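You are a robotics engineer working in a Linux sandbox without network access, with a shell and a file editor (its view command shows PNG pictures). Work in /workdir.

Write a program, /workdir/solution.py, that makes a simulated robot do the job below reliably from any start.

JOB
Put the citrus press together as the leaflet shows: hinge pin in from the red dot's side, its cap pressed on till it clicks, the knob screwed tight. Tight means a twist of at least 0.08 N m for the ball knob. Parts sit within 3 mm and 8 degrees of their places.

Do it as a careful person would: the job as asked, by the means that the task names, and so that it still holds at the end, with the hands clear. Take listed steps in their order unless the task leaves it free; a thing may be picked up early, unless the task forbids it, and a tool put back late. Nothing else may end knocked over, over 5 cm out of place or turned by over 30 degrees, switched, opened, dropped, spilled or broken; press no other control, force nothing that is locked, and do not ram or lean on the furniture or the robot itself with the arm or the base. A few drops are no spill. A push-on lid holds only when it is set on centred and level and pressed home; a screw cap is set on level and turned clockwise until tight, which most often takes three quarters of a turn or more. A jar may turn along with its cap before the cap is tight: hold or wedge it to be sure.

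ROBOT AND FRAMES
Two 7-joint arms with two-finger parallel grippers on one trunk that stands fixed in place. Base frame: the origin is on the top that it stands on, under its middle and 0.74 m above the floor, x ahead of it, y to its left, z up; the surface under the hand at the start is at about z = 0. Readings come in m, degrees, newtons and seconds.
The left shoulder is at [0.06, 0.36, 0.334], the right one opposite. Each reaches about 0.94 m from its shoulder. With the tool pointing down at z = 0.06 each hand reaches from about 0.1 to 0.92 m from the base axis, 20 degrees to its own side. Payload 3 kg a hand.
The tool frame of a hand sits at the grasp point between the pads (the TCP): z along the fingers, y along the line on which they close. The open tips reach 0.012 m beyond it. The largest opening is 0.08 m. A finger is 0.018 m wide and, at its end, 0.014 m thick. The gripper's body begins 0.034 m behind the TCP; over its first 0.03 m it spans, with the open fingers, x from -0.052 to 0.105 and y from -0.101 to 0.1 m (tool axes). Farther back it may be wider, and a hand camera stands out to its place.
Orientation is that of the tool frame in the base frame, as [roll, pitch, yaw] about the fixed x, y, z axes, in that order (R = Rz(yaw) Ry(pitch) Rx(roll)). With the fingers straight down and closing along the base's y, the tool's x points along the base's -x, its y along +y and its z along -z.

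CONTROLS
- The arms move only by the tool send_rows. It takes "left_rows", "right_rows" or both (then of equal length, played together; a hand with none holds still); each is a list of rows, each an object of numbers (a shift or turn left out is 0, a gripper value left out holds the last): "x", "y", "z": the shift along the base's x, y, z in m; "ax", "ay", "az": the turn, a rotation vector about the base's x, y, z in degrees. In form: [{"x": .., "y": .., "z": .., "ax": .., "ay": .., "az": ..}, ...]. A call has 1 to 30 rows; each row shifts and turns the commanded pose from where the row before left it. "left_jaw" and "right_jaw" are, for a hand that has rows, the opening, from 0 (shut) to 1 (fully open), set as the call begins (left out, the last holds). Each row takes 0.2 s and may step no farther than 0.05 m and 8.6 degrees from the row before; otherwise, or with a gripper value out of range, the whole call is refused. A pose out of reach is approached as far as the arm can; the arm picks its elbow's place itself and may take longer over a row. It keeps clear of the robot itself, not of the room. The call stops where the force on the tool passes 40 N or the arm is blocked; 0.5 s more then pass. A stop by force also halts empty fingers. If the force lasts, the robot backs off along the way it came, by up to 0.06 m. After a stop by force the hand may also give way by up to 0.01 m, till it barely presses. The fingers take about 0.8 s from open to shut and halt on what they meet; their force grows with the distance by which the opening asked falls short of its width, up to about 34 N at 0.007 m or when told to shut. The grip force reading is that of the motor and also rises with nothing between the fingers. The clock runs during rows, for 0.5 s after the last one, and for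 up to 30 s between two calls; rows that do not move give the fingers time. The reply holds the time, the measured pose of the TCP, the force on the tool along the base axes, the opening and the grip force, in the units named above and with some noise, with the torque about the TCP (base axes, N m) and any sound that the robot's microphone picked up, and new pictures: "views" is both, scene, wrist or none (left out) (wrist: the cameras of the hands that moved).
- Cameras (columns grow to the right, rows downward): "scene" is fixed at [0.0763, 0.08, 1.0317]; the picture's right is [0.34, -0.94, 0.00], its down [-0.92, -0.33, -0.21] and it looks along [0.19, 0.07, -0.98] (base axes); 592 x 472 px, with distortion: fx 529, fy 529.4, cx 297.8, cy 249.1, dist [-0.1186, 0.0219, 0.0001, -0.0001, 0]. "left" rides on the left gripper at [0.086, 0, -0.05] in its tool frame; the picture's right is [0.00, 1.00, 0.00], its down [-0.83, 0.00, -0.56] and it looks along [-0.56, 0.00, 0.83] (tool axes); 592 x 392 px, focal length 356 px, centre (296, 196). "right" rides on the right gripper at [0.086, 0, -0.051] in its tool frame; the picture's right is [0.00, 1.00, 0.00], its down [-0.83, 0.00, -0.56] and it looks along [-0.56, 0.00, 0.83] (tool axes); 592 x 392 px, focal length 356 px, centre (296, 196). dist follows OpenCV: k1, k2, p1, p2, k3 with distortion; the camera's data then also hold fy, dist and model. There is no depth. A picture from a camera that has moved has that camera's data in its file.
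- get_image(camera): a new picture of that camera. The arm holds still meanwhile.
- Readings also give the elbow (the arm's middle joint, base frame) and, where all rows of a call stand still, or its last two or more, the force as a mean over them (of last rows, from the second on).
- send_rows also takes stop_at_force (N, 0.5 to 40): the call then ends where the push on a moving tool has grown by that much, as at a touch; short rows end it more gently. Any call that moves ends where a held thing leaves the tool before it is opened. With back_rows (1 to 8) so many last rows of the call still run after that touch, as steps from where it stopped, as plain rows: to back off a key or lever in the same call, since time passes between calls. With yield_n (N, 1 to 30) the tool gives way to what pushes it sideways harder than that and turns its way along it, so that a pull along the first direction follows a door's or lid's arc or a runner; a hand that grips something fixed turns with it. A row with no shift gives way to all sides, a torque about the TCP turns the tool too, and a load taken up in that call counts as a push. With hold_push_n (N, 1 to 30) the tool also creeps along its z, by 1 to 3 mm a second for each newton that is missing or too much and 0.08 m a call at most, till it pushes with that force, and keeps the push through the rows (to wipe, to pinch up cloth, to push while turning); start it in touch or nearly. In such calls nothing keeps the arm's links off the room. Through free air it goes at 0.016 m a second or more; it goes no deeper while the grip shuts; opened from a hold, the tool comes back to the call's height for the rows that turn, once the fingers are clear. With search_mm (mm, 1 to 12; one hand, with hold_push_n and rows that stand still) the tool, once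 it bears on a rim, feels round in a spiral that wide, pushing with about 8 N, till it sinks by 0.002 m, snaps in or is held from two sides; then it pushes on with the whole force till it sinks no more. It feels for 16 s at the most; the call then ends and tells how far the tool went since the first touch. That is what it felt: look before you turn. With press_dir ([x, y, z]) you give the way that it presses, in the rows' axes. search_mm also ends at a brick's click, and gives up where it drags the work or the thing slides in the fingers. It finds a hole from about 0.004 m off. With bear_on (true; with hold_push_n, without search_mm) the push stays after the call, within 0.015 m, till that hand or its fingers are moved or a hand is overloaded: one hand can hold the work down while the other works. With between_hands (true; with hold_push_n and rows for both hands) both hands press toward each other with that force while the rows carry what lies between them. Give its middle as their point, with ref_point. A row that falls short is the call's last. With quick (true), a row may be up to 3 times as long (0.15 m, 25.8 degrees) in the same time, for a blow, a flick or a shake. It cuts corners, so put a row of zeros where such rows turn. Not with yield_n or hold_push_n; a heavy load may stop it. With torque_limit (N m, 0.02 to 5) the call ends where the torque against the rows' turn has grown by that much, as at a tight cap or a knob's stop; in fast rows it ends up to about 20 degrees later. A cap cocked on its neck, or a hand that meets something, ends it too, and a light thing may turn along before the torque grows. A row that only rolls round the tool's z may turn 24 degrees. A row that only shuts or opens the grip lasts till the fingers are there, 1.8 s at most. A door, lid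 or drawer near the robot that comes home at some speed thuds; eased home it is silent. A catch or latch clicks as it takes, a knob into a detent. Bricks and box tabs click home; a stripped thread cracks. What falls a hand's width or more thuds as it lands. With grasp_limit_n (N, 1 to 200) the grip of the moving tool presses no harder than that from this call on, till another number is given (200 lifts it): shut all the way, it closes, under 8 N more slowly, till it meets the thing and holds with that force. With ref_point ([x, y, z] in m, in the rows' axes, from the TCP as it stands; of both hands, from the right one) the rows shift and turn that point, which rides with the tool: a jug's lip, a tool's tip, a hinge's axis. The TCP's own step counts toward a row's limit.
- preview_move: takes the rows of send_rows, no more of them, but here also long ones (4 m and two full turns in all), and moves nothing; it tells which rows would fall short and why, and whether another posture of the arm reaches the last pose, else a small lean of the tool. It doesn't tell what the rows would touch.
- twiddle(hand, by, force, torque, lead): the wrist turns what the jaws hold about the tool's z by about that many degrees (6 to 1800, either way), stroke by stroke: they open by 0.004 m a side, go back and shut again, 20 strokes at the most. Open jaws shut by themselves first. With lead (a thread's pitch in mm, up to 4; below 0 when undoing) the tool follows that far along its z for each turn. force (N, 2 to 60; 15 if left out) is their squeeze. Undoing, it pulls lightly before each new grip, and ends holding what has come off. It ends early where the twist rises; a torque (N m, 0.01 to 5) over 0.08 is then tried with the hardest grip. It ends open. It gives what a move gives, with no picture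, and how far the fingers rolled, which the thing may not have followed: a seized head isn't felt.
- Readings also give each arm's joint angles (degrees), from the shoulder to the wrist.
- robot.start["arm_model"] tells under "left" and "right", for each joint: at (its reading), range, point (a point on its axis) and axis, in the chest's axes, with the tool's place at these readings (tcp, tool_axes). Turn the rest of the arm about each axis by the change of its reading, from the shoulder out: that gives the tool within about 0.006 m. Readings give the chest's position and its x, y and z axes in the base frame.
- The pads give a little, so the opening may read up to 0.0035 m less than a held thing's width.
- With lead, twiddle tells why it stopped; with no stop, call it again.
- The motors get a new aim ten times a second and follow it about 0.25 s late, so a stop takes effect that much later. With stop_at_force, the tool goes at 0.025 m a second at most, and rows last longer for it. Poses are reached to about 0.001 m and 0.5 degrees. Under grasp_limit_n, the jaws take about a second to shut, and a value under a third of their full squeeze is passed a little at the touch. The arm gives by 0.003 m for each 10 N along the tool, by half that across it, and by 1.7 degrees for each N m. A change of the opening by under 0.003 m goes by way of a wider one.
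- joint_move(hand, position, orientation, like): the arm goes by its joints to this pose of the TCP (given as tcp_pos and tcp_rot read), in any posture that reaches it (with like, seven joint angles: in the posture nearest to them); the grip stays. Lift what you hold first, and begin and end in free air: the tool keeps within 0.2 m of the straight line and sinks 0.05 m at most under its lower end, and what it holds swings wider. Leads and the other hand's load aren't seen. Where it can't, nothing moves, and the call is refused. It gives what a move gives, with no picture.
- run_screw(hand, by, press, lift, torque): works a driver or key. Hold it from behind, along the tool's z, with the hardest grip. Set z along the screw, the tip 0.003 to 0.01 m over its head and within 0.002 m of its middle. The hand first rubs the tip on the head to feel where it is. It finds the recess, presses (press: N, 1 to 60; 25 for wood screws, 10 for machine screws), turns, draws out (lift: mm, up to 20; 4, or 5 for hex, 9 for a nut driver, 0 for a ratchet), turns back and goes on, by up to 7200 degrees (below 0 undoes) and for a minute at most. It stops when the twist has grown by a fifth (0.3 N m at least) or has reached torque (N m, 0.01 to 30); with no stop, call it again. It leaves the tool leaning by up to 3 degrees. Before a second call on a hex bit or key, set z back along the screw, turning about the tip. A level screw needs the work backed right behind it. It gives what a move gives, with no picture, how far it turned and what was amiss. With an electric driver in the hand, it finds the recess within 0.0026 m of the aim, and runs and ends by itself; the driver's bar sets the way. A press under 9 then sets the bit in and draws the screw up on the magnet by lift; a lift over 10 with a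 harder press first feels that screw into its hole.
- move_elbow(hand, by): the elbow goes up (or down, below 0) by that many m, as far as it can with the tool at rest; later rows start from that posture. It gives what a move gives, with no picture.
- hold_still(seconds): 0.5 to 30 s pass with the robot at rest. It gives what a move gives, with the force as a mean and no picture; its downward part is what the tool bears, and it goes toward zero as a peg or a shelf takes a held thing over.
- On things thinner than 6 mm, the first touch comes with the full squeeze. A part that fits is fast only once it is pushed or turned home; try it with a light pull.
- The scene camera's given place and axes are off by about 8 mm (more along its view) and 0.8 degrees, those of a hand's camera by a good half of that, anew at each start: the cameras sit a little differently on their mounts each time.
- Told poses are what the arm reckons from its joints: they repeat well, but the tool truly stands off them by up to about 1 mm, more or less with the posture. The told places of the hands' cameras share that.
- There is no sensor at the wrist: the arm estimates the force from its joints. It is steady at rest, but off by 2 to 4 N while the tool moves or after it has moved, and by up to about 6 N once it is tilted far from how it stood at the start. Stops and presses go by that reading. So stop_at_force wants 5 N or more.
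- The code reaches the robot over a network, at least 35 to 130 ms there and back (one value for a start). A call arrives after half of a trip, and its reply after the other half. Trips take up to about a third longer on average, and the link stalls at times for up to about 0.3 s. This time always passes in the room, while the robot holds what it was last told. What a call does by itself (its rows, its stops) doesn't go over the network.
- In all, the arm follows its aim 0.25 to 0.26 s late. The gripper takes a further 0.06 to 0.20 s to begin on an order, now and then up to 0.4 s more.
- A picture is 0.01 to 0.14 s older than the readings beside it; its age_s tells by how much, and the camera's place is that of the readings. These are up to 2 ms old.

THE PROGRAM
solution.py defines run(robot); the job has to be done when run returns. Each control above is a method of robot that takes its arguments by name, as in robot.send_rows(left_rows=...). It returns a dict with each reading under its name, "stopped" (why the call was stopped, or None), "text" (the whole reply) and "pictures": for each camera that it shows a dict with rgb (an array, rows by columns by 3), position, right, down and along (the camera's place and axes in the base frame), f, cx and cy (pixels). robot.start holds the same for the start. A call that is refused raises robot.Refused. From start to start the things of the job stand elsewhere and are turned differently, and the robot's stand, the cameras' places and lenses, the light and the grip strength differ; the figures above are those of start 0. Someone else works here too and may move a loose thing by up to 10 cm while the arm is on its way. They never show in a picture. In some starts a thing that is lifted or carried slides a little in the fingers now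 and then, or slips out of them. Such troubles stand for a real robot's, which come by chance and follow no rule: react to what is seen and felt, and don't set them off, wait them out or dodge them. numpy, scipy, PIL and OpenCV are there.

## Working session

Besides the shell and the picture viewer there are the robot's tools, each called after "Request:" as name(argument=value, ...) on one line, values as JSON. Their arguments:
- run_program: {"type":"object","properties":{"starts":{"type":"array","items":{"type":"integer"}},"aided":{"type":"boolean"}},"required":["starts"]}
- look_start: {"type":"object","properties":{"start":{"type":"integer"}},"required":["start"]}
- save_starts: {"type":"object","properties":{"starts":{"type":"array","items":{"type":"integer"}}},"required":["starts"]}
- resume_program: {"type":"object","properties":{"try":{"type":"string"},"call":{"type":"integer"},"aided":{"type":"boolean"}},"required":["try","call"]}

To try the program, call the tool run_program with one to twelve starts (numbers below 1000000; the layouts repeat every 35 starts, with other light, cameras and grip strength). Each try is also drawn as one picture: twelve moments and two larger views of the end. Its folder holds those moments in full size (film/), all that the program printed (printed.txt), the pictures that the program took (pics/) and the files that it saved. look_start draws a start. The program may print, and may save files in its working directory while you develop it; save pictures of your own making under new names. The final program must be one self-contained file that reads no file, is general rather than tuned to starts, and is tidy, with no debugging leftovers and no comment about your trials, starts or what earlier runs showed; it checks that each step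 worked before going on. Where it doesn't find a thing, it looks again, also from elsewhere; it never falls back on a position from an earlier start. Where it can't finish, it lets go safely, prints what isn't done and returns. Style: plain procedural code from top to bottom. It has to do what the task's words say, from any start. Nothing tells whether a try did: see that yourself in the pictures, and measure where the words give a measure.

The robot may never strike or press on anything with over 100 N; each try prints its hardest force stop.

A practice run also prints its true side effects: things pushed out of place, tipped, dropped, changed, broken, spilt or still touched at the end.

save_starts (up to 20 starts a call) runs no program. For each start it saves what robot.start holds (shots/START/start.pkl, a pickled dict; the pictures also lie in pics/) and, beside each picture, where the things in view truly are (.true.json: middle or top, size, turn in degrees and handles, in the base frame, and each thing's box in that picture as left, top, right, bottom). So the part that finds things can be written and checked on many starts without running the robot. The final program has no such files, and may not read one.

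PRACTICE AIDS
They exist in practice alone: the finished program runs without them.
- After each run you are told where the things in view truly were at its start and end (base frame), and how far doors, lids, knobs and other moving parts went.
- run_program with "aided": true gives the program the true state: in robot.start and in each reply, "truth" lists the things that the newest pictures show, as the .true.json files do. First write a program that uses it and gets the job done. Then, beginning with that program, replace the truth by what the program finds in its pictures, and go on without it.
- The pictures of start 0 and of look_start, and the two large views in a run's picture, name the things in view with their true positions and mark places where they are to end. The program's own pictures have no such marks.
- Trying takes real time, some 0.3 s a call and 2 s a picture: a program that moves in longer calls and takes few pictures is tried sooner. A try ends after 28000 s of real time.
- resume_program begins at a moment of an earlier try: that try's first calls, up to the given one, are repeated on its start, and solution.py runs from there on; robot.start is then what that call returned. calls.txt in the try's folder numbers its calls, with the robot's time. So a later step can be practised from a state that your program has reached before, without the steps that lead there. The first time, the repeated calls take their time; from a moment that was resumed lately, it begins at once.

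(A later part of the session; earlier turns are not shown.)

```bash
cd /workdir/dev && cat src/d_plan.py src/e_grasps.py src/f_move.py
```

```text
# ---------------------------------------------------------------- room for the hand and the arm

def box(x0, x1, y0, y1, z0, z1):
    return (shift((x0 + x1) / 2, (y0 + y1) / 2, (z0 + z1) / 2),
            np.array([x1 - x0, y1 - y0, z1 - z0]) / 2, None)


def tube(x, y, inner, outer, z0, z1):
    return shift(x, y, (z0 + z1) / 2), np.array([outer, outer, (z1 - z0) / 2]), inner


def ball(middle, radius):
    return shift(*middle), np.full(3, radius), -1


def placed(T, solids):
    return [(T @ middle, half, inner) for middle, half, inner in solids]


LEAFLET_SLOPE, LEAFLET_LENGTH = 60, 305
HULL = {
    "stand": [box(-55, 55, -76, 76, 0, 11), box(-17, 17, 39, 64, 0, 160), tube(0, RING_Y, 32, 40, 91, 100),
              box(-11, 11, 22, 40, 88, 99)],
    "cup": [tube(0, 0, 0, 28, 0, 62)],
    "funnel": [tube(0, 0, 0, 38, 0, 32), box(36, 64, -7, 7, 22, 31)],
    "reamer": [tube(0, 0, 0, 35, 0, 3), tube(0, 0, 0, 20, 0, 24), tube(0, 0, 0, 12, 0, 36)],
    "lever": [box(-8, 8, -95, 95, 36, 50), tube(0, DOME_Y, 0, 28, 0, 30), tube(0, STUD_Y, 0, 3, 40, 62)],
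    "pin": [box(-27, 15, -3, 3, -3, 3), box(15, 27, -8, 8, -8, 8)],
    "cap": [box(-7, 7, -8, 8, -8, 8)],
    "knob": [tube(0, 0, 0, 14, 0, 30)],
    "rest": [box(-55, 55, -25, 25, 0, 7)],
}
TABLE = box(-400, 900, -1200, 1200, -400, 0)
WALL = box(215, 400, -1200, 1200, 0, 1200)
MAST = [tube(0, 0, 0, 52, 0, 120), box(-140, 74, -30, 30, 95, 150), box(-400, 22, -22, 22, 0, 1200)]
BODY = [box(-20, 20, -102, 102, -103, -34), box(-53, -20, -18, 18, -80, -39),
        *placed(shift(92, 0, -64) @ spin(y=-34), [box(-14, 14, -14, 14, -14, 14)]),
        *placed(shift(30, 0, -95) @ spin(y=-24), [box(0, 55, -4, 4, -4, 4)]),
        tube(0, 0, 0, 45, -165, -105), box(-8, 8, -104, -45, -126, -103),
        *placed(spin(z=135), [box(40, 88, -22, 22, -146, -108)])]


def arm_foot(hand):
    y = 360 * SIDE[hand]
    return [tube(60, y, 0, 68, 0, 330), box(-100, 60, y - 98, y + 98, 0, 120), tube(60, y, 0, 98, 0, 25)]


def arm_hull(hand, joints):
    balls = [ball(middle, radius + 22) for middle, radius in zip(arm_balls(hand, joints)[0], BALL_RADII)]
    return arm_foot(hand) + balls + placed(tool_poses(hand, joints)[0], BODY + [box(-10, 10, -45, 45, -34, 12)])


def leaflet_hull(T):
    """A leaflet on its easel with the wall behind it. Its frame lies in the middle of its lower edge."""
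    board = placed(spin(y=-LEAFLET_SLOPE), [box(0, LEAFLET_LENGTH, -212, 212, -70, 2)])
    return placed(T, board + [box(100, 230, -212, 212, 0, 150)]) + placed(shift(T[0, 3]), [WALL])


def obstacles(without=()):
    solids = [TABLE] + MAST + job["boards"] + job["clutter"]
    for name, T in job["at"].items():
        if name not in without:
            solids += placed(T, HULL[name])
    return solids


def clearance(points, solids, enough=60):
    """Distance of each point from the nearest solid, as far as it is under `enough`."""
    flat_points = points.reshape(-1, 3)
    least = np.full(len(flat_points), float(enough))
    low, high = flat_points.min(0) - enough, flat_points.max(0) + enough
    for T, half, inner in solids:
        span = abs(T[:3, :3]) @ half
        if (T[:3, 3] + span < low).any() or (T[:3, 3] - span > high).any():
            continue
        x, y, z = abs((flat_points - T[:3, 3]) @ T[:3, :3]).T
        if inner == -1:
            least = np.minimum(least, np.maximum(np.sqrt(x * x + y * y + z * z) - half[0], -1))
            continue
        if inner is None:
            a, b = x - half[0], y - half[1]
        else:
            r = np.hypot(x, y)
            a, b = r - half[0], inner - r if inner else -1 - r
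        c = z - half[2]
        outside = np.sqrt(np.maximum(a, 0) ** 2 + np.maximum(b, 0) ** 2 + np.maximum(c, 0) ** 2)
        least = np.minimum(least, np.where(outside > 0, outside, -1))
    return least.reshape(points.shape[:-1])


def cloud(solids, spacing=9):
    """Points on the outside of solids."""
    points = []
    for T, half, inner in solids:
        grid = np.stack(np.meshgrid(*[np.linspace(-1, 1, int(2 * h / spacing) + 2) for h in half]), -1).reshape(-1, 3)
        grid = grid[abs(grid).max(1) == 1]
        if inner is not None:
            grid[:, :2] *= (abs(grid[:, :2]).max(1) / (np.hypot(grid[:, 0], grid[:, 1]) + 1e-9))[:, None]
        points.append(apply(T, grid * half))
    return np.vstack(points)


FINGER = cloud([box(-9, 9, 0, 14, -6, 12), box(-9, 9, 6, 17, -13, -6), box(-9, 9, 9, 21, -21, -13),
                box(-10, 10, 11, 26, -34, -23)], 7)
GRIPPER = np.vstack([cloud(BODY[:4], 11), cloud(BODY[4:], 20)])


def finger_points(gap):
    finger = FINGER + [0, gap / 2, 0]
    return np.vstack([finger, finger * [1, -1, 1]])


def hand_points(gap):
    return np.vstack([finger_points(gap), GRIPPER])


def room_along(path, points, solids, enough=30):
    poses = path[:1]
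    for A, B in zip(path, path[1:]):
        n = int(max(apart(A, B)[0] / 20, apart(A, B)[1] / 8)) + 1
        poses += [between(A, B, (i + 1) / n) for i in range(n)]
    return clearance(np.stack([apply(T, points) for T in poses]), solids, enough).min()


def arm_room(hand, joints, solids):
    """How far each posture keeps the arm from the solids, from its own foot and from itself."""
    balls = arm_balls(hand, joints)
    room = (clearance(balls[:, 2:], solids, 130) - BALL_RADII[2:]).min(1)
    room = np.minimum(room, (clearance(balls[:, 10:], arm_foot(hand), 130) - BALL_RADII[10:]).min(1))
    folded = np.linalg.norm(balls[:, 11:, None] - balls[:, None, :3], axis=3) - BALL_RADII[11:, None] - BALL_RADII[:3]
    return np.minimum(room, folded.min((1, 2)) + 15)


def squeeze_cost(room, least, ample):
    """Nothing for ample room, more and more toward the least room that will do, endless under it."""
    return np.where(room < least, np.inf, np.maximum((ample - room) / (ample - least), 0) ** 2)


def posture_cost(hand, joints, solids):
    elbow_height = joint_frames(hand, joints)[3][0][:, 2]
    return (4 * squeeze_cost(joint_margin(joints), 4, 20) + 3 * squeeze_cost(arm_room(hand, joints, solids), 8, 50)
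            + (660 - elbow_height) / 250 + (joints[:, 2] / 130) ** 2 + (joints[:, 4] / 150) ** 2)


def follow(hand, path, solids, bound=np.inf):
    """Cost of the arm's best way along tool poses, and its postures at the first and the last of them."""
    first = joints = postures(hand, path[0])[::2]
    cost = posture_cost(hand, joints, solids) if len(joints) else np.zeros(0)
    for T in path[1:]:
        options, good = postures(hand, T), cost < bound
        if not len(options) or not good.any():
            return np.inf, None, None
        first, joints, cost = first[good], joints[good], cost[good]
        nearest = options[((joints[:, None] - options) ** 2).sum(2).argmin(1)]
        jump, joints = abs(nearest - joints).max(1), nearest
        cost = np.maximum(cost, posture_cost(hand, joints, solids) + 3 * squeeze_cost(60 - jump, 15, 35))
    return (cost.min(), first[cost.argmin()], joints[cost.argmin()]) if len(first) else (np.inf, None, None)


def hand_cost(option, gap, without):
    path, fingers = option["path"], finger_points(gap)
    if min(apply(T, fingers)[:, 2].min() for T in path) < -1.5:
        return np.inf
    cost = 4 * squeeze_cost(room_along(path, GRIPPER, obstacles(without)), 2, 16)
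    if cost < np.inf:
        cost += 2 * squeeze_cost(room_along(path, fingers, obstacles(without)[1:]), 2, 12)
    if cost < np.inf and "load" in option:
        cost += 2 * squeeze_cost(room_along(path, option["load"], obstacles(without + job["mounted"])[1:]), 3, 16)
    return cost


def choose(hand, options, gap, without, bound=np.inf, other_posture=None):
    """The cheapest option. Each has a `path` of tool poses and a `cost`, and may name a `load` of points."""
    idle = arm_hull(OTHER[hand], PARK[OTHER[hand]] if other_posture is None else other_posture)
    solids, points, best = obstacles(without) + idle, hand_points(gap), None
    for option in options:
        if "hand_cost" not in option and option["cost"] < bound:
            option["hand_cost"] = hand_cost(option, gap, without)
    for option in sorted(options, key=lambda o: o["cost"] + o.get("hand_cost", np.inf)):
        cost = option["cost"] + option.get("hand_cost", np.inf)
        if cost + 0.5 >= bound:
            break
        cost += 3 * squeeze_cost(room_along(option["path"], points, idle + arm_foot(hand), 50), 8, 45)
        if cost < bound:
            arm_cost, first, last = follow(hand, option["path"], solids, bound - cost)
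            if cost + arm_cost < bound:
                bound = cost + arm_cost
                best = dict(option, cost=bound, joints=first, last_joints=last, hand=hand)
    return best


def route(hand, start, goal, points, solids):
    """Postures that lead from one to another with the arm, and the points that ride on the tool, in free air."""
    def room(joints):
        origin, axes = joint_frames(hand, joints)[-1]
        riding = origin[:, None] + points @ axes.transpose(0, 2, 1)
        own = np.linalg.norm(riding[:, ::3, None] - arm_balls(hand, joints)[:, None, :5], axis=3) - BALL_RADII[:5]
        return np.min([clearance(riding, solids + arm_foot(hand), 40).min(1), own.min((1, 2)),
                       arm_room(hand, joints, solids) + 15], 0)

    ends = np.array([start, goal])
    room_at_ends = room(ends)

    def free(a, b):
        steps = np.linspace(a, b, int(abs((b - a) * [1, 1, 1, 1, 0.6, 0.6, 0.3]).max() / 2.5) + 2)
        need = np.minimum(35, (room_at_ends - 4 + 0.5 * abs(steps[:, None] - ends).max(2)).min(1))
        return all((room(steps[i::4]) >= need[i::4]).all() for i in (2, 0, 1, 3) if len(steps) > i)

    if free(start, goal):
        return [goal]
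    chance, ways = np.random.default_rng(0), ([[start]], [[goal]])
    for attempt in range(500):
        side = attempt % 2
        way = ways[side][chance.integers(len(ways[side])) if attempt > 40 else 0]
        spread = min(5 + attempt / 2, 40)
        step = chance.normal(0, spread, 7) - [0, 12 + spread / 2, 0, 0, 0, 0, 0]
        via = way[-1] + step + chance.uniform(0, 0.3) * (ends[1 - side] - way[-1])
        if joint_margin(via) < 6 or not free(way[-1], via):
            continue
        ways[side].append(way + [via])
        for other in sorted(ways[1 - side], key=lambda w: abs(w[-1] - via).sum())[:3]:
            if free(via, other[-1]):
                whole = way + [via] + other[::-1]
                return (whole[::-1] if side else whole)[1:]
    raise Trouble("no free way for the %s arm" % hand)

# ---------------------------------------------------------------- how each part is taken and put

CAMERA = pose((86, 0, -50.3), np.column_stack([(0, 1, 0), (-0.827, 0, -0.562), (-0.562, 0, 0.827)]))
CAMERA[:3, :3] = Rotation.from_matrix(CAMERA[:3, :3]).as_matrix()
ROUND = ("cup", "reamer", "knob")
MIDDLE = {"stand": (0, 0, 70), "cup": (0, 0, 35), "funnel": (10, 0, 22), "reamer": (0, 0, 10), "lever": (0, 0, 45),
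          "pin": (0, 0, 0), "cap": (0, 0, 0), "knob": (0, 0, 15)}
# The width that the fingers take hold of, and their opening before and after.
WIDTH = {"cup": 55, "funnel": 14, "reamer": 39, "lever": 15.6, "pin": 16, "cap": 15.6, "knob": 27}
OPENING = {"cup": 74, "funnel": 34, "reamer": 58, "lever": 36, "pin": 30, "cap": 30, "knob": 46}
# The way by which a part leaves its place, in the stand's frame, and how far it goes till it is free.
WAY_OUT = {"cup": (0, 0, 6), "funnel": (0, 0, 19), "reamer": (0, 0, 11), "lever": (0, 0, 17.5),
           "pin": (42, 0, 0), "cap": (-9, 0, 0), "knob": (0, 0, 13)}
# How each part can lie on the table; it is set down in the first of these poses.
LYING = {"stand": [shift()], "cup": [shift()], "funnel": [shift()], "reamer": [shift()],
         "lever": [shift()], "knob": [shift()], "pin": [shift(z=6) @ spin(y=-6.9)], "cap": [shift(z=7.9)]}


def on_rest(name):
    return name in ("pin", "cap") and name not in job["mounted"] and job["at"][name][2, 3] > 15


def grasps(name, to_mount=True):
    """Tool poses in the part's frame, with what each is worth less than the best."""
    if name == "cup" and to_mount:
        return [(tool((-9, 0, 34), 0, 60), 0), (tool((-8, 0, 36), 0, 66), 0.3)]
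    if name == "cap" and not to_mount and on_rest(name):
        return [(tool((0, 0, 8.3), heading), 0) for heading in (0, 180)]
    if name == "knob" and to_mount:
        return [(tool((0, 0, 18)), 0)]
    found = []
    for tilt in (0, 15, 30, 45) if name in ROUND else (0, 15, 30, 45, -15, -30):
        reach = 9 + 0.115 * abs(tilt)
        sag = 8.5 * np.cos(np.radians(tilt)) + 5.5 * np.sin(np.radians(abs(tilt))) - 8.5
        where = {"cup": (0, 0, 52), "funnel": (42 + reach, 0, 29), "reamer": (0, 0, 24), "lever": (0, 14, 50),
                 "pin": (16 + reach, 0, 5.2), "cap": (5 - reach, 0, 5.2), "knob": (0, 0, 18)}[name]
        heading = {"funnel": 180, "lever": 90, "pin": 180}.get(name, 0)
        cost = abs(tilt - 15 * (name in ("lever", "pin"))) / (15 if name == "cap" else 40)
        found.append((shift(z=sag) @ tool(where, heading, tilt), cost))
        if name not in ROUND and not to_mount:
            found.append((shift(z=sag) @ tool(where, heading + 180, -tilt), cost + 0.5))
    return found


def raised(T, by):
    return shift(z=by) @ T


def looking_at(T, point, distance, lowest):
    """A tool pose turned like T whose camera has the point in the middle, with the whole hand above `lowest`."""
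    T, camera = pose(axes=T[:3, :3]), pose(axes=T[:3, :3]) @ CAMERA
    T[:3, 3] = point - camera[:3, 3] - distance * camera[:3, 2]
    return raised(T, max(0, lowest - apply(T, hand_points(0))[:, 2].min()))


def ways_to_take(name, T, grasp):
    """Paths to a part that stands on the table: a look, a pose over it and the grasp."""
    turns, options = [(np.eye(4), 0)], []
    if name in ROUND:
        turns = [(spin(z=turn), 0) for turn in range(0, 360, 15)]
    elif name == "pin" and on_rest(name):
        turns += [(spin(x=roll), 0.5) for roll in (-14, 14)]
    for turn, cost in turns:
        G = T @ turn @ grasp
        look = looking_at(G, apply(T, MIDDLE[name]), 210 if name == "lever" else 160, 80)
        options.append(dict(cost=cost, turn=turn, path=[look, raised(G, 55), G]))
    return options


def ways_to_set_down(name, spots, grasp):
    options = []
    for spot in spots:
        for goal in [spot @ spin(z=turn) for turn in (range(0, 360, 15) if name in ROUND else [0])]:
            G = goal @ grasp
            options.append(dict(cost=0, goal=goal, path=[raised(G, 110), raised(G, 55), G],
                                load=apply(inv(grasp), cloud(HULL[name]))))
    return options


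def ways_to_mount(name, grasp):
    """Paths that bring a held part to its place. `way` and `goal` are the part's poses in the stand's frame."""
    S, options = job["at"]["stand"], []
    out = np.array(WAY_OUT[name], float)
    if name == "cup":
        turns = [(spin(z=90 + side), entry) for side in range(-90, 91, 10) for entry in (-20, 0, 20)
                 if abs(side + entry) <= 90]
    elif name in ROUND:
        turns = [(spin(z=turn), 0) for turn in range(0, 360, 15)]
    elif name in ("pin", "cap"):
        turns = [(spin(x=roll), roll / 2) for roll in range(-90, 91, 15)]
    else:
        turns = [(np.eye(4), 0)]
    for turn, slant in turns:
        goal = PLACE[name] @ turn
        if name == "cup":
            back = (goal @ spin(z=slant))[:3, 0]
            lean = goal @ shift(-26.5) @ spin(y=-6) @ shift(26.5) @ inv(goal)
            way = [shift(*-70 * back + (0, 0, 75)) @ lean, shift(*-70 * back + out) @ lean, shift(*out) @ lean,
                   shift(z=1)]
        elif name in ("pin", "cap"):
            outside = out + np.sign(out) * 12
            way = [shift(*outside + 55 * turn[:3, 2]), shift(*outside), shift(*np.sign(out) * 3)]
        else:
            way = [shift(z=max(55, 185 - goal[2, 3])), shift(*out), shift(z=7)]
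        way = [step @ goal for step in way]
        path = [S @ step @ grasp for step in way]
        if name in ("pin", "cap", "knob"):
            path.insert(0, looking_at(path[-1], apply(S @ goal, (0, 0, -15)), 190, 100))
        else:
            path.insert(0, S @ shift(0, -75 * (name == "funnel"), 100 if name == "cup" else 20) @ way[0] @ grasp)
        if name == "knob":
            path += [path[-1] @ spin(z=-angle) for angle in (30, 60, 90)]
        options.append(dict(cost=abs(slant) / 50, goal=goal, way=way, path=path,
                            load=apply(inv(grasp), cloud(HULL[name]))))
    return options


def ways_to_push():
    """Paths by which shut fingers come to push on the head of the pin."""
    head, options = job["at"]["stand"] @ PLACE["pin"] @ shift(27), []
    for roll in range(-90, 91, 30):
        for heading, tilt in [(0, -20), (0, -45), (0, -70), (0, -90), (180, 45), (180, 70), (180, 90)]:
            G = head @ spin(x=roll) @ tool((0, 0, 0), heading, tilt)
            push = -head[:3, 0] @ G[:3, :3]
            G = G @ shift(*-4.3 * push - (4.4 * np.sign(round(push[0], 3)), 0, 7.9))
            path = [shift(*30 * head[:3, 0]) @ G @ shift(z=-55), shift(*14 * head[:3, 0]) @ G, G]
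            options.append(dict(cost=abs(roll) / 200, path=path))
    return options


def choose_pair(hand, puts, without, bound):
    """The cheapest way to put the cap on while the other hand pushes on the pin."""
    pushes, best = ways_to_push(), None
    puts = filter(None, [choose(hand, [put], WIDTH["cap"], without, bound) for put in puts])
    for put in sorted(puts, key=lambda put: put["cost"]):
        push = choose(OTHER[hand], pushes, 0, without + ["pin"], bound - put["cost"], put["last_joints"])
        if push:
            bound = put["cost"] + push["cost"]
            best = dict(put, cost=bound, push=push)
    return best


def choose_put(hand, name, puts, mounts, without, bound=np.inf):
    if name == "cap" and mounts:
        return choose_pair(hand, puts, without, bound)
    return choose(hand, puts, WIDTH[name] + 8, without + ["funnel"] * (name == "reamer" and mounts), bound)


def plan_transfer(name, sources, spots=None, without=()):
    """The best hand and grasp to take a part at one of the sources and to mount it, or to set it on a spot."""
    best, bound, without = None, np.inf, [name, *without]
    for grasp, cost in grasps(name, not spots):
        takes = [dict(way, source=T) for T in sources for way in ways_to_take(name, T, grasp)]
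        puts = ways_to_set_down(name, spots, grasp) if spots else ways_to_mount(name, grasp)
        for hand in SIDE:
            take = choose(hand, takes, OPENING[name], without, bound - cost)
            if not take:
                continue
            put = choose_put(hand, name, puts, not spots, without, bound - cost - take["cost"])
            if put:
                bound = cost + take["cost"] + put["cost"]
                best = dict(name=name, hand=hand, grasp=grasp, take=take, put=put, cost=bound, mounts=not spots)
    return best


def free_spots(name, avoid=()):
    """Lists of poses in which a part could be set down on bare table, the best places first."""
    grid = np.stack(np.meshgrid(np.arange(75, 500, 15), np.arange(-360, 740, 15), [10]), -1).reshape(-1, 3)
    inside = np.minimum(grid[:, 1] - job["table"][0], job["table"][1] - grid[:, 1])
    solids = obstacles([name])[1:] + arm_foot("left") + arm_foot("right") + list(avoid)
    room = np.minimum(clearance(grid, solids, 130), inside - 20) - abs(cloud(HULL[name])[:, :2]).max()
    worth = np.where(room > 12, room - 0.15 * np.linalg.norm(grid - job["at"][name][:3, 3], axis=1), -999)
    while worth.max() > -999:
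        spot = grid[worth.argmax()]
        worth[np.linalg.norm(grid - spot, axis=1) < 75] = -999
        yield [flat(*spot[:2], yaw) @ LYING[name][0] for yaw in range(0, 1 if name in ROUND else 360, 30)]


def plan_detour(name, without=()):
    """A way to set a part down elsewhere, so that it can be mounted from there. The cost is that of the mounting."""
    best = None
    for tries, poses in enumerate(free_spots(name)):
        if tries > (2 if best else 9):
            break
        for _ in range(3):
            second = plan_transfer(name, poses, None, without)
            if not second or best and second["cost"] > best["cost"] - 0.5:
                break
            first = plan_transfer(name, [job["at"][name]], [second["take"]["source"]], without)
            if first:
                best = dict(first, cost=second["cost"])
                break
            poses = [T for T in poses if T is not second["take"]["source"]]
    return best


def plan_clearing(name):
    """A way to move a loose part off that keeps the hand from mounting this one."""
    others = [other for other in PLACE if other != name and other not in job["mounted"]]
    others.sort(key=lambda other: min(apart(job["at"][other], job["at"][end])[0] for end in (name, "stand")))
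    for count in range(1, len(others) + 1):
        for blockers in [[others[count - 1]], others[:count]][:count]:
            plan = plan_transfer(name, [job["at"][name]], None, blockers) or plan_detour(name, blockers)
            if plan:
                needed = [solid for T in plan["take"]["path"] + plan["put"]["path"] for solid in placed(T, BODY)]
                needed += placed(job["at"]["stand"], [tube(0, 0, 0, 170, 0, 50)])
                for spots in free_spots(blockers[-1], needed):
                    clearing = plan_transfer(blockers[-1], [job["at"][blockers[-1]]], spots)
                    if clearing:
                        return clearing
    return None


def plan_next(name):
    """The next transfer on the way to mounting a part."""
    direct = None if name == "cap" and on_rest(name) else plan_transfer(name, [job["at"][name]])
    if direct and (direct["cost"] < 9 or name in job["set down"]):
        return direct
    detour = plan_detour(name)
    if direct and (not detour or detour["cost"] > direct["cost"] - 3):
        return direct
    plan = detour or plan_clearing(name)
    if not plan:
        raise Trouble("the hands find no room to mount the %s" % name)
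    return plan


def plan_put(name, mounts):
    """A new way for a part that is in the fingers already: to its place if it can, or else to a free spot."""
    hand, grasp = job["holder"], inv(job["in_hand"])
    put = choose_put(hand, name, ways_to_mount(name, grasp), True, [name]) if mounts else None
    if put:
        return dict(name=name, hand=hand, put=put, mounts=True)
    for spots in free_spots(name):
        put = choose_put(hand, name, ways_to_set_down(name, spots, grasp), False, [name])
        if put:
            return dict(name=name, hand=hand, put=put, mounts=False)
    raise Trouble("there is no place to put the %s" % name)

# ---------------------------------------------------------------- moving

STILL = np.zeros((1, 6))


def call(control, **arguments):
    try:
        job["read"] = getattr(job["robot"], control)(**arguments)
    except job["robot"].Refused as refusal:
        raise Trouble("%s was refused: %s" % (control, refusal))
    job["heard"] += str(job["read"].get("heard") or "")
    return job["read"]


def reading(hand, name):
    return np.array(job["read"][hand + "_" + name], float)


def tcp(hand):
    axes = Rotation.from_euler("xyz", reading(hand, "tcp_rot"), degrees=True).as_matrix()
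    return pose(1000 * reading(hand, "tcp_pos"), axes)


def gap(hand):
    return 1000 * reading(hand, "finger_gap")


def rows_along(poses, step=25):
    """Rows through the poses, rounded so that the rounding does not add up."""
    marks = [np.zeros(6)]
    for A, B in zip(poses, poses[1:]):
        leg, (length, angle) = np.concatenate(difference(A, B)), apart(A, B)
        count = int(max(length / step, angle / 7)) + 1
        marks += [marks[-1] + leg * (i + 1) / count for i in range(count)]
    return np.diff(np.round(marks, 1), axis=0)


def expect(hand, T):
    """Notes where the hand was sent. The arm scatters round its aim, so a reading corrects that only in part."""
    length, angle = apart(T, tcp(hand))
    job["sent"][hand] = between(T, tcp(hand), 0.3) if length < 1.6 and angle < 1 else tcp(hand)


def named(rows):
    return [dict(zip(("x", "y", "z", "ax", "ay", "az"), row.tolist())) for row in rows / [1e3, 1e3, 1e3, 1, 1, 1]]


def send(hand, rows, **options):
    """Plays rows and tells whether they ran to their end."""
    for first in range(0, len(rows), 30):
        part, T = rows[first:first + 30], job["sent"][hand]
        call("send_rows", **{hand + "_rows": named(part)}, **options)
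        for row in part:
            T = pose(T[:3, 3] + row[:3], spin(*row[3:])[:3, :3] @ T[:3, :3])
        if job["read"]["stopped"]:
            job["sent"] = {each: tcp(each) for each in SIDE}
            return False
        if part.any():
            expect(hand, T)
    return True


def shift_both(steps):
    """Shifts the aims of both hands at once. Under load the hands fall short of them."""
    call("send_rows", **{hand + "_rows": named(np.tile([*step / 2, 0, 0, 0], (2, 1))) for hand, step in steps.items()})
    for hand, step in steps.items():
        job["sent"][hand] = tcp(hand) if job["read"]["stopped"] else shift(*step) @ job["sent"][hand]


def leave_trail(hand, poses):
    """Keeps the way by which a hand came out of free air, less any loops."""
    trail = job["trail"][hand]
    for T in poses:
        again = [i for i, old in enumerate(trail) if max(apart(old, T)) < 3]
        trail[again[0] if again else len(trail):] = [T]


def move(hand, *poses, step=25):
    if not send(hand, rows_along([job["sent"][hand], *poses], step)):
        raise Trouble("the %s hand was stopped: %s" % (hand, job["read"]["stopped"]))
    if apart(tcp(hand), poses[-1])[0] > 9:
        raise Trouble("the %s hand fell short" % hand)
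    leave_trail(hand, poses)


def feel(hand, T, force=10, step=4):
    """Moves slowly till something pushes back, and tells whether it got there."""
    arrived = send(hand, rows_along([job["sent"][hand], T], step), stop_at_force=force)
    if arrived:
        leave_trail(hand, [T])
    return arrived


def back_out(hand):
    trail = job["trail"][hand]
    if trail and max(apart(trail[0], tcp(hand))) > 3:
        move(hand, *trail[::-1], step=15)


def jaws(hand, opening, force=200):
    send(hand, np.repeat(STILL, 2, 0), grasp_limit_n=force, **{hand + "_jaw": float(np.clip(opening / 80, 0, 1))})


def swing(hand, T, posture):
    """Takes the arm by its joints to a tool pose in a given posture."""
    points = hand_points(gap(hand))[::2]
    if job["holder"] == hand:
        points = np.vstack([points, apply(job["in_hand"], cloud(HULL[job["held"]], 12))])
    other = OTHER[hand]
    solids = obstacles([job["held"]]) + arm_hull(other, reading(other, "joint angles"))
    last, job["trail"][hand] = reading(hand, "joint angles"), []
    for via in route(hand, last, posture, points, solids):
        hops = int(abs((via - last) / [50, 35, 50, 40, 70, 60, 150]).max()) + 1
        for joints in np.linspace(last, via, hops + 1)[1:]:
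            goal = T if np.allclose(joints, posture) else tool_poses(hand, joints)[0]
            orientation = Rotation.from_matrix(goal[:3, :3]).as_euler("xyz", degrees=True)
            call("joint_move", hand=hand, position=(goal[:3, 3] / 1000).tolist(), orientation=orientation.tolist(),
                 like=joints.tolist())
            expect(hand, goal)
            if job["read"]["stopped"]:
                raise Trouble("the %s arm was stopped: %s" % (hand, job["read"]["stopped"]))
        last = via
    job["trail"][hand] = [T]


def parked(hand):
    return abs(reading(hand, "joint angles") - PARK[hand]).max() < 7


def park(hand):
    if not parked(hand):
        back_out(hand)
        swing(hand, tool_poses(hand, PARK[hand])[0], PARK[hand])


def set_out(hand, way):
    park(OTHER[hand])
    swing(hand, way["path"][0], way["joints"])


def visit(hand, poses):
    """Takes the hand to whichever of the poses suits the arm best, and tells whether there was one."""
    way = choose(hand, [dict(cost=cost, path=[T]) for T, cost in poses], 80, [job["held"]])
    if way:
        set_out(hand, way)
    return way is not None
```

```bash
cd /workdir/dev && cat src/g_fit.py src/h_see.py src/j_steps.py src/z_run.py
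```

```text
# ---------------------------------------------------------------- fitting the shapes to pictures
# A thing in a view is a mesh with a chain: poses and names of unknown nudges that lead from the camera to it.

def nudge(x):
    return shift(*x[:3]) @ spin(*x[3:])


def resolve(chain, state):
    T, frames = np.eye(4), {}
    for link in chain:
        if isinstance(link, str):
            frames[link] = T
            link = nudge(state[link]) if link in state else np.eye(4)
        T = T @ link
    return T, frames


def new_view(hand, reply):
    picture = reply["pictures"][hand]
    rgb = np.asarray(picture["rgb"], np.float32)
    soft = cv2.GaussianBlur(rgb, (0, 0), 0.7)
    red, green, blue = cv2.split(soft)
    return dict(hand=hand, tool=tcp(hand), gap=gap(hand), rgb=rgb, f=picture["f"], size=np.array(rgb.shape[1::-1]),
                centre=np.array([picture["cx"], picture["cy"]]) - 0.5,
                layers=cv2.merge([soft.mean(2), 1.5 * (red - green), 1.2 * (green - blue)]))


def look(hand):
    send(hand, np.repeat(STILL, 2, 0), views="wrist")
    return new_view(hand, job["read"])


def project(view, points):
    return points[..., :2] / np.maximum(points[..., 2:], 1) * view["f"] + view["centre"]


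def sample(image, pixels):
    x, y = pixels.astype(np.float32).reshape(len(pixels), -1, 2).transpose(2, 0, 1)
    values = cv2.remap(image, x, y, cv2.INTER_LINEAR, borderMode=cv2.BORDER_REPLICATE)
    return values.reshape(pixels.shape[:-1] + image.shape[2:])


def facing(shape, T):
    return ((inv(T)[:3, 3] - shape["points"][shape["faces"][:, 0]]) * shape["normals"]).sum(1) > 0


def hidden(view, points, scene):
    pixels, covered = project(view, points), np.zeros(len(points), bool)
    for shape, T in scene:
        corners = apply(T, shape["points"])
        spots = project(view, corners)
        near = np.flatnonzero((pixels > spots.min(0)).all(1) & (pixels < spots.max(0)).all(1) & ~covered)
        if not len(near):
            continue
        faces = shape["faces"][facing(shape, T)]
        M = np.concatenate([spots[faces], np.ones((len(faces), 3, 1))], 2)
        good = (corners[faces, 2] > 8).all(1) & (abs(np.linalg.det(M)) > 0.05)
        faces, M = faces[good], np.linalg.inv(M[good])
        shares = [np.column_stack([pixels[near], np.ones(len(near))]) @ M[:, :, k].T for k in range(3)]
        i, j = np.nonzero((shares[0] > 0) & (shares[1] > 0) & (shares[2] > 0))
        depth = 1 / sum(shares[k][i, j] / corners[faces[j, k], 2] for k in range(3))
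        covered[near[i[depth < points[near[i], 2] - 0.8]]] = True
    return covered


def outline(view, shape, T, others=(), step=3.5):
    """Points, in the camera's frame, on the edges of a shape that show, and the edges' normals in the picture."""
    a, b = facing(shape, T)[shape["sides"].T]
    ends = apply(T, shape["points"])[shape["edges"][(a != b) | (a & shape["crease"])]]
    ends = ends[(ends[:, :, 2] > 20).all(1)]
    run = project(view, ends[:, 1]) - project(view, ends[:, 0])
    length = np.linalg.norm(run, axis=1) + 1e-9
    marks = np.arange(step / 2, length.sum(), step)
    edge = np.searchsorted(np.cumsum(length), marks)
    share = ((np.cumsum(length)[edge] - marks) / length[edge])[:, None]
    points = ends[edge, 0] * share + ends[edge, 1] * (1 - share)
    pixels = project(view, points)
    keep = np.flatnonzero((pixels > 4).all(1) & (pixels < view["size"] - 5).all(1))
    keep = keep[~hidden(view, points[keep], [(shape, T), *others])]
    return points[keep], (run[edge, ::-1] * [1, -1] / length[edge, None])[keep]


def find_edges(view, pixels, normals, width):
    """How far along its normal the nearest clear edge lies from each pixel, and how clear that edge is."""
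    offsets = np.arange(-np.ceil(2.5 * width) - 1.5, np.ceil(2.5 * width) + 1.6, 0.5)
    lines = pixels[:, None] + offsets[:, None] * normals[:, None]
    along = (normals[:, ::-1] * [1, -1])[:, None]
    profile = np.mean([sample(view["layers"], lines + k * along) for k in (-2, -1, 0, 1, 2)], 0)
    slope = np.linalg.norm(profile[:, 3:] - profile[:, :-3], axis=2) / 1.5 / (profile[:, :, :1].mean(1) + 25)
    offsets, inner = offsets[1:-4] + 0.75, slope[:, 1:-1]
    score = (inner >= slope[:, :-2]) * (inner > slope[:, 2:]) * inner / (inner + 0.08)
    best = (score * np.exp(-0.5 * (offsets / width) ** 2)).argmax(1)
    a, b, c = [slope[np.arange(len(best)), best + k] for k in range(3)]
    found = offsets[best] + 0.25 * np.clip((a - c) / np.minimum(a - 2 * b + c, -1e-9), -1, 1)
    return found, score.any(1) * b ** 2 / (b ** 2 + 0.05 ** 2)


def scene_of(view, state):
    """The shapes of a view in the camera's frame, with the frames of their nudges."""
    return [(MESH[name], *resolve(chain, state)) for name, chain in view["things"]]


def edges_of(view, state, name):
    """For each thing of that name in the view: its outline, and the frames of its nudges."""
    scene = scene_of(view, state)
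    for i, (shape, T, frames) in enumerate(scene):
        if view["things"][i][0] == name:
            others = [other[:2] for k, other in enumerate(scene) if k != i
                      and {name, view["things"][k][0]} != {"pad", "finger"} and view["things"][k][0] != "pad"]
            points, normals = outline(view, shape, T, others)
            if len(points) > 4:
                yield points, normals, frames


def fit(views, names, spread, reach=4, state=None):
    """Finds the nudges that lay the named things' outlines on the pictures' edges.

    `spread` tells how large each nudge is likely to be, `reach` how many pixels off the outlines may lie at first.
    Gives the nudges and the share of each outline that was seen.
    """
    keys = list(spread)
    state = {key: np.array((state or {}).get(key, np.zeros(6)), float) for key in keys}
    stiffness = 1 / np.maximum(np.concatenate([spread[key] for key in keys]), 1e-3) ** 2
    for width in [*np.geomspace(reach, 1, 2 + int(2.6 * np.log(reach))), 1]:
        slopes, misses, weights, owners = [np.zeros((0, 6 * len(keys)))], [[]], [[]], []
        for view in views:
            for name in names:
                for points, normals, frames in edges_of(view, state, name):
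                    miss, weight = find_edges(view, project(view, points), normals, width)
                    pull = np.column_stack([normals, -(normals * points[:, :2]).sum(1) / points[:, 2]])
                    pull *= view["f"] / points[:, 2:]
                    slope = np.zeros((len(points), len(keys), 6))
                    for key, F in frames.items():
                        if key in spread:
                            twist = np.radians(np.cross(points - F[:3, 3] - F[:3, :3] @ state[key][:3], pull))
                            slope[:, keys.index(key)] = np.hstack([pull @ F[:3, :3], twist @ F[:3, :3]])
                    slopes.append(slope.reshape(len(points), -1))
                    misses.append(miss)
                    weights.append(weight)
                    owners += [name] * len(points)
        J, miss, weight = np.vstack(slopes), np.concatenate(misses), np.concatenate(weights)
        x, change = np.concatenate([state[key] for key in keys]), np.zeros(J.shape[1])
        for _ in range(4):
            trust = weight / (1 + ((miss - J @ change) / (0.7 * width)) ** 2) ** 2 / (2 * width) ** 2
            change = np.linalg.solve((J.T * trust) @ J + np.diag(stiffness), J.T @ (trust * miss) - stiffness * x)
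        state = dict(zip(keys, (x + change).reshape(-1, 6)))
    seen = weight * (abs(miss - J @ change) < 1.2)
    return state, {name: seen[np.array(owners) == name].sum() / max(owners.count(name), 20) for name in names}


def edge_maps(view):
    """How clear an edge there is near each pixel, for eight directions of its normal."""
    if "edge_maps" not in view:
        light = cv2.blur(view["layers"][:, :, 0], (7, 7)) + 25
        dx, dy = [cv2.Sobel(view["layers"], cv2.CV_32F, *order) / 8 for order in ((1, 0), (0, 1))]
        maps = []
        for angle in np.arange(8) * np.pi / 8:
            across, along = [np.linalg.norm(dx * float(np.cos(a)) + dy * float(np.sin(a)), axis=2) / light
                             for a in (angle, angle + np.pi / 2)]
            clear = np.maximum(across - along, 0) ** 2
            clear = cv2.dilate(clear / (clear + 0.05 ** 2), np.ones((2, 2), np.uint8), anchor=(0, 0))
            maps.append(cv2.GaussianBlur(clear, (0, 0), 0.8))
        view["edge_maps"] = np.pad(np.array(maps), ((0, 0), (1, 1), (1, 1)))
    return view["edge_maps"]


def edge_score(maps, pixels, normals):
    direction = np.round(np.arctan2(normals[..., 1], normals[..., 0]) * 8 / np.pi).astype(int) % 8
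    x, y = [np.clip(pixels[..., i].astype(int) + 1, 0, maps.shape[2 - i] - 1) for i in (0, 1)]
    return maps[direction, y, x].mean(-1)


def sweep(view, name, key, reach, turns, step):
    """The nudge under which a thing's outline meets most edges, from a grid of shifts and a list of turns."""
    axes = [np.arange(-(r // step), r // step + 1) * step for r in reach]
    shifts = np.stack(np.meshgrid(*axes), -1).reshape(-1, 3)
    best, top = np.zeros(6), -1
    for turn in turns:
        for points, normals, frames in edges_of(view, {key: np.array([0, 0, 0, *turn])}, name):
            every = len(points) // 250 + 1
            moved = points[::every] + (shifts @ frames[key][:3, :3].T)[:, None]
            score = edge_score(edge_maps(view), project(view, moved), normals[::every]) * min(1, len(points) / 30)
            score *= 1 - 0.1 * np.linalg.norm(shifts, axis=1) / max(reach)
            if score.max() > top:
                best, top = np.array([*shifts[score.argmax()], *turn]), score.max()
    return {key: best}

# ---------------------------------------------------------------- measuring where things are

# How far a thing may lie from where it is thought to be: x, y, z and the turns about them, in its own frame.
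ON_TABLE = (5, 5, 0, 0, 0, 6)
PLAY = {"cup": (2, 2, 0, 0, 0, 0), "funnel": (0.7, 0.7, 0.2, 0.3, 0.3, 3), "reamer": (0.8, 0.8, 0.2, 0.3, 0.3, 0),
        "lever": (1, 1.5, 0.7, 1, 0.7, 1), "pin": (3, 0.1, 0.1, 0, 0.3, 0.3), "cap": (3, 0.2, 0.2, 0, 1, 1),
        "knob": (1, 1, 3, 1, 1, 0)}
STAND_NEAR = (0.6, 0.6, 0, 0, 0, 0.3)
IN_FINGERS = (0.4, 0.06, 0.4, 0.15, 0.8, 0.2)
SLIDE = (5, 0.2, 5, 0.5, 15, 0.7)
ARM_ERROR = (0.7, 0.7, 0.7, 0.1, 0.1, 0.1)
CAMERA_ERROR = (3, 3, 3, 0.5, 0.5, 0.5)


def upright(T, z=0):
    return flat(T[0, 3], T[1, 3], yaw_of(T), z)


def furnish(view, slack="slack"):
    """Puts the fingers and all known things into a view."""
    eye = ["lens", job["eye"][view["hand"]]]
    room, stand, things = eye + [slack, inv(view["tool"])], job["at"].get("stand"), []
    for side in (0, 180):
        things += [(name, eye + [spin(z=side) @ shift(y=view["gap"] / 2)]) for name in ("finger", "pad")]
    for name, T in job["at"].items():
        if name == job["held"]:
            if view["hand"] == job["holder"]:
                things.append((name, eye + [name, job["in_hand"]]))
        elif name in job["mounted"][1:]:
            things.append((name, room + [upright(stand), "stand", inv(stand) @ T, name]))
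        else:
            things.append((name, room + [upright(T), name, inv(upright(T)) @ T]))
    view["things"] = things
    return view


def adopt(view, state, names):
    """Takes over the fitted poses of the named things; what is mounted goes along with the stand."""
    for name, chain in view["things"]:
        if name in names or "stand" in names and name in job["mounted"]:
            T = inv(job["eye"][view["hand"]]) @ resolve(chain, state)[0]
            if name == job["held"]:
                job["in_hand"] = T
            job["at"][name] = view["tool"] @ T


def about_z(angles):
    return [(0, 0, angle) for angle in angles]


def locate(view, name, reach=14):
    """Measures a thing that stands near its known place, and tells how well it showed."""
    furnish(view)
    turns = about_z([0] if name in ROUND else [-6, -3, 0, 3, 6])
    state = sweep(view, name, name, (reach, reach, 0), turns, 1.0)
    spread = {name: np.array(ON_TABLE) * 3, "slack": ARM_ERROR}
    state, seen = fit([view], [name], spread, 3, state)
    if seen[name] > 0.3:
        adopt(view, state, [name])
    return seen[name]


def check_grip(view):
    """Measures how the held part sits in the fingers. A large slide is believed only if it fits clearly better."""
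    name = job["held"]
    state, seen = fit([furnish(view)], [name], {name: IN_FINGERS})
    swept = sweep(view, name, name, (8, 0, 8), [(0, turn, 0) for turn in range(-24, 25, 3)], 0.7)
    for start, reach in ((state, 7), (swept, 3)):
        slid, seen_slid = fit([view], [name], {name: SLIDE}, reach, start)
        if seen_slid[name] > seen[name] + 0.07:
            state, seen = slid, seen_slid
    adopt(view, state, [name])
    return seen[name]


def check_stand(view, near=False):
    """Measures the stand and what is on it. From near by, too little of it shows to change much."""
    names = job["mounted"]
    spread = {"slack": ARM_ERROR, "stand": STAND_NEAR if near else ON_TABLE}
    spread.update({name: PLAY[name] for name in names[1:]})
    state, seen = fit([furnish(view)], names, spread, 7)
    if not near and seen["stand"] < 0.6:
        start = sweep(view, "stand", "stand", (12, 12, 0), about_z(np.arange(-6, 7, 1.5)), 1)
        moved, seen_moved = fit([view], names, spread, state=start)
        if seen_moved["stand"] > seen["stand"] + 0.08:
            state, seen = moved, seen_moved
    adopt(view, state, names)
    return seen


def look_at_stand(hand, side):
    middle = apply(job["at"]["stand"], MIDDLE["stand"])
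    poses = [(looking_at(tool((0, 0, 0), side + turn, tilt), middle, 250, 200), abs(turn) / 30 + abs(tilt - 15) / 30)
             for turn in (-40, -20, 0, 20, 40) for tilt in (-15, 0, 15, 30, 45)]
    return [look(hand)] if visit(hand, poses) else []


def calibrate(hand):
    """Finds how the camera truly sits on the hand, from the pads and from several sides of the stand."""
    views = [view for side in (90, 180, 270) for view in look_at_stand(hand, side)]
    if not views:
        return
    state, spread = {}, {"lens": CAMERA_ERROR, "stand": ON_TABLE}
    for i, view in enumerate(views):
        furnish(view, "slack %d" % i)
        spread["slack %d" % i] = ARM_ERROR
    state, seen = fit(views, ["stand", "pad"], spread, 14)
    if seen["stand"] < 0.45:
        raise Trouble("the stand is not where it was")
    job["eye"][hand] = nudge(state["lens"]) @ job["eye"][hand]
    job["at"]["stand"] = job["at"]["stand"] @ nudge(state["stand"])

# ---------------------------------------------------------------- taking and putting

def holds(hand, name):
    return abs(gap(hand) + 1 - WIDTH[name]) < 4


def fetch(plan):
    name, hand, take = plan["name"], plan["hand"], plan["take"]
    set_out(hand, take)
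    jaws(hand, OPENING[name])
    for _ in range(4):
        if locate(look(hand), name) < 0.35:
            raise Trouble("the %s is not where it was" % name)
        G = job["at"][name] @ take["turn"] @ plan["grasp"]
        if apart(tcp(hand), raised(G, 55))[0] < 3:
            break
        move(hand, raised(G, 55))
    move(hand, raised(G, 25))
    if not feel(hand, G):
        raise Trouble("the fingers met something over the %s" % name)
    job["in_hand"] = inv(tcp(hand)) @ job["at"][name] @ take["turn"]
    job["in_hand"][1, 3] = 0
    jaws(hand, 0)
    if not holds(hand, name):
        jaws(hand, OPENING[name])
        raise Trouble("the fingers missed the %s" % name)
    job.update(held=name, holder=hand)
    move(hand, raised(G, 10), step=5)
    move(hand, raised(G, 55))
    job["trail"][hand] = []
    look_at_load(hand)


def look_at_load(hand):
    view = look(hand)
    if not holds(hand, job["held"]) or check_grip(view) < 0.25:
        raise Trouble("the %s does not sit in the fingers as it should" % job["held"])
    return view


def let_go(hand, T):
    """Opens the fingers with the part at a pose."""
    name = job["held"]
    jaws(hand, WIDTH[name] + 12)
    job["at"][name] = T
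    job.update(held=None, holder=None)


def set_down(hand, put):
    name = job["held"]
    look_at_load(hand)
    G = put["goal"] @ inv(job["in_hand"])
    move(hand, raised(G, 55), raised(G, 20))
    move(hand, G, step=4)
    let_go(hand, put["goal"])
    job["set down"].append(name)


def aim(step):
    """The tool pose that brings the held part to a pose in the stand's frame."""
    return job["at"]["stand"] @ step @ inv(job["in_hand"])


def sight(hand, near=True):
    if check_stand(look_at_load(hand), near)["stand"] < 0.35 and not near:
        raise Trouble("the stand is not where it was")


def require_room(steps):
    """The way was planned for a stand and a grip that may have shifted since."""
    name = job["held"]
    solids = obstacles([name] + ["funnel"] * (name == "reamer") + ["pin"] * (name == "cap"))
    if room_along([aim(step) for step in steps], hand_points(WIDTH[name]), solids) <= 0:
        raise Trouble("the hand has no room to mount the %s" % name)


def require_at(goal, within):
    name = job["held"]
    length = apart(tcp(job["holder"]), aim(goal))[0]
    if length > within:
        raise Trouble("the %s stopped %.0f mm from its place" % (name, length))


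def slide_in_cup(hand, way, goal):
    move(hand, aim(way[1]))
    sight(hand)
    require_room(way[1:])
    feel(hand, aim(way[2]))
    require_at(way[2], 4)
    sight(hand)
    move(hand, aim(way[3]), step=2)
    require_at(goal, 3)


def lower_in(hand, way, goal):
    move(hand, aim(way[1]))
    for _ in range(3):
        sight(hand)
        if apart(tcp(hand), aim(way[1]))[0] < 1.2:
            break
        move(hand, aim(way[1]), step=2)
    require_room([way[1], goal])
    if job["held"] == "knob":
        goal = way[2]
    feel(hand, aim(shift(z=0.7) @ goal), step=3)
    require_at(goal, 4)


def push_pin_in(hand, way, goal):
    move(hand, aim(shift(50) @ goal))
    sight(hand)
    move(hand, aim(shift(45) @ goal), step=2)
    sight(hand)
    require_room([shift(45) @ goal, goal])
    start = job["at"]["stand"]
    for out in (43, 37, 30, 20, 8, 0.5):
        move(hand, aim(shift(out) @ goal), step=2)
        check_stand(look(hand), True)
        if (inv(start) @ job["at"]["stand"])[0, 3] < -2.5:
            raise Trouble("the pin pushes the stand along")
    require_at(goal, 3)


def press_together(hand, seat, touch):
    """One hand keeps the cap at the cheek while the other pushes the pin into it. Tells whether the pin went in."""
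    other, axis, went_in = OTHER[hand], job["at"]["stand"][:3, 0], False
    at_rest = reading(hand, "ft_force")
    for _ in range(20):
        short, out = (seat - tcp(hand))[:3, 3] @ axis, (tcp(other) - touch)[:3, 3] @ axis
        load = (at_rest - reading(hand, "ft_force")) @ axis
        went_in |= out < 4.5 and load < 8
        if "snap" in job["heard"] or out < 2 and load > 14 or load > 22 or job["read"]["stopped"]:
            break
        shift_both({hand: axis * np.clip(short + (0.6 if out < 1.5 else -0.4), -1, 1.3),
                    other: -axis * np.clip(out + 0.6, 0.3, 1.2)})
    shift_both({each: (tcp(each) - job["sent"][each])[:3, 3] @ axis * axis for each in SIDE})
    return went_in or "snap" in job["heard"]


def press_cap_on(hand, way, goal):
    other = OTHER[hand]
    move(hand, aim(shift(-16) @ goal))
    sight(hand)
    require_room([shift(-16) @ goal, goal])
    push = choose(other, ways_to_push(), 0, ["cap", "pin"], np.inf, reading(hand, "joint angles"))
    if not push:
        raise Trouble("the %s hand cannot get at the pin" % other)
    jaws(other, 0)
    swing(other, push["path"][0], push["joints"])
    move(other, push["path"][1])
    planned = job["at"]["stand"]
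    move(hand, aim(shift(-12) @ goal), step=2)
    sight(hand)
    move(hand, aim(shift(-1) @ goal), step=2)
    touch = job["at"]["stand"] @ inv(planned) @ push["path"][2]
    move(other, shift(*8 * planned[:3, 0]) @ touch, step=3)
    job["heard"] = ""
    went_in = press_together(hand, aim(goal), touch)
    back_out(other)
    if not went_in:
        raise Trouble("the pin did not go into the cap")


def squeeze_cap_home():
    """Shuts the fingers over the pin's head and the cap, which is home once the two span no more than they should."""
    middle = shift(-1.3, HINGE_Y, HINGE_Z + 3)
    options = []
    for heading, tilt in [(heading, tilt) for heading in (90, 270) for tilt in range(-30, 46, 15)]:
        G = job["at"]["stand"] @ middle @ tool((0, 0, 0), heading, tilt)
        options.append(dict(cost=abs(tilt) / 40, path=[looking_at(G, G[:3, 3], 150, 180), raised(G, 45), G]))
    ways = list(filter(None, [choose(hand, options, 76, []) for hand in SIDE]))
    if not ways:
        raise Trouble("no hand has room to squeeze the cap")
    way = min(ways, key=lambda way: way["cost"] + 2 * parked(way["hand"]))
    hand, grip = way["hand"], inv(job["at"]["stand"]) @ way["path"][2]
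    set_out(hand, way)
    jaws(hand, 76)
    if check_stand(look(hand))["stand"] < 0.35:
        raise Trouble("the stand is not where it was")
    move(hand, raised(job["at"]["stand"] @ grip, 45), raised(job["at"]["stand"] @ grip, 20))
    feel(hand, job["at"]["stand"] @ grip)
    jaws(hand, 0)
    call("hold_still", seconds=1)
    span = gap(hand)
    jaws(hand, 76)
    back_out(hand)
    return 57 < span < 60


def screw_knob(hand):
    """Turns the knob on its stud till the twist has risen to twice what counts as tight."""
    for _ in range(4):
        call("twiddle", hand=hand, by=1080, force=15, torque=0.16, lead=1.0)
        job["sent"][hand] = tcp(hand)
        if "torque" in str(job["read"]["stopped"]):
            break
    tight = "torque" in str(job["read"]["stopped"])
    job["trail"][hand] = [raised(tcp(hand), 55)]
    return tight


def shows_in_place(hand, name):
    """Looks from where the hand is, then from other sides, till the part shows where it belongs."""
    for side in (None, 180, 90, 270, 0):
        for view in [look(hand)] if side is None else look_at_stand(hand, side):
            if check_stand(view)[name] > 0.4:
                step, turn = difference(PLACE[name], inv(job["at"]["stand"]) @ job["at"][name])
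                if np.linalg.norm(step) < 3 and np.linalg.norm(turn) < 6:
                    return True
    return False


def mount(hand, put):
    name, way, goal = job["held"], put["way"], put["goal"]
    sight(hand, near=False)
    require_room([*way, goal])
    move(hand, aim(way[0]))
    sight(hand, near=name in ("pin", "cap"))
    {"cup": slide_in_cup, "pin": push_pin_in, "cap": press_cap_on}.get(name, lower_in)(hand, way, goal)
    let_go(hand, job["at"]["stand"] @ PLACE[name])
    job["mounted"].append(name)
    if name == "knob" and not screw_knob(hand):
        job["undone"].append("tightening the knob")
    back_out(hand)
    if name == "cap":
        job["at"]["pin"] = job["at"]["stand"] @ PLACE["pin"]
        job["latched"] = "snap" in job["heard"] and "pop" not in job["heard"]
    if not shows_in_place(hand, name):
        job["mounted"].remove(name)
        raise Trouble("the %s did not stay in its place" % name)

# ---------------------------------------------------------------- the job

def regain_free_air():
    """Takes the hands back the way they came, and notes if the held part has fallen."""
    name, hand = job["held"], job["holder"]
    if name and not holds(hand, name):
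        job["fallen"] = {name: tcp(hand)[:2, 3]}
        job.update(held=None, holder=None)
        del job["at"][name]
        jaws(hand, OPENING[name])
    for hand in sorted(SIDE, key=lambda hand: hand == job["holder"]):
        back_out(hand)


def advance(name):
    """Makes one transfer toward mounting a part, and tells whether it is mounted."""
    if name not in job["mounted"]:
        if job["held"]:
            job["setbacks"] += 1
            survey(["stand"])
            plan = plan_put(job["held"], job["held"] == name and job["mounts"] and job["setbacks"] < 3)
        else:
            survey([thing for thing in COLOUR if thing not in job["mounted"][1:]])
            plan = plan_next(name)
            job.update(mounts=plan["mounts"], setbacks=0)
            fetch(plan)
        set_out(plan["hand"], plan["put"])
        (mount if plan["mounts"] else set_down)(plan["hand"], plan["put"])
    if name == "cap" and name in job["mounted"] and not job["latched"]:
        return squeeze_cap_home()
    return name in job["mounted"]


def persist(step, *arguments):
    """Repeats a step till it tells that it is done."""
    for _ in range(10):
        try:
            regain_free_air()
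            if step(*arguments):
                return
        except Trouble as trouble:
            print("Trying again, since %s." % trouble)
    raise Trouble("a step failed too often")


def withdraw():
    if job["held"]:
        plan = plan_put(job["held"], False)
        set_out(plan["hand"], plan["put"])
        set_down(plan["hand"], plan["put"])
        return False
    for hand in SIDE:
        park(hand)
    return True


def run(robot):
    job.clear()
    job.update({"set down": []}, robot=robot, read=robot.start, heard="", at={}, boards=[], clutter=[], held=None,
               holder=None, mounted=["stand"], undone=[], eye={hand: inv(CAMERA) for hand in SIDE})
    job["sent"] = {hand: tcp(hand) for hand in SIDE}
    job["trail"] = {hand: [raised(tcp(hand), max(0, 360 - tcp(hand)[2, 3]))] for hand in SIDE}
    for steps in ([(explore,)] + [(advance, name) for name in PLACE], [(withdraw,)]):
        try:
            for step in steps:
                persist(*step)
        except Trouble as trouble:
            print("Giving up, since %s." % trouble)
    undone = ["mounting the " + name for name in PLACE if name not in job["mounted"]] + job["undone"]
    print("Not done: %s." % ", ".join(undone) if undone else "The citrus press is put together.")
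```

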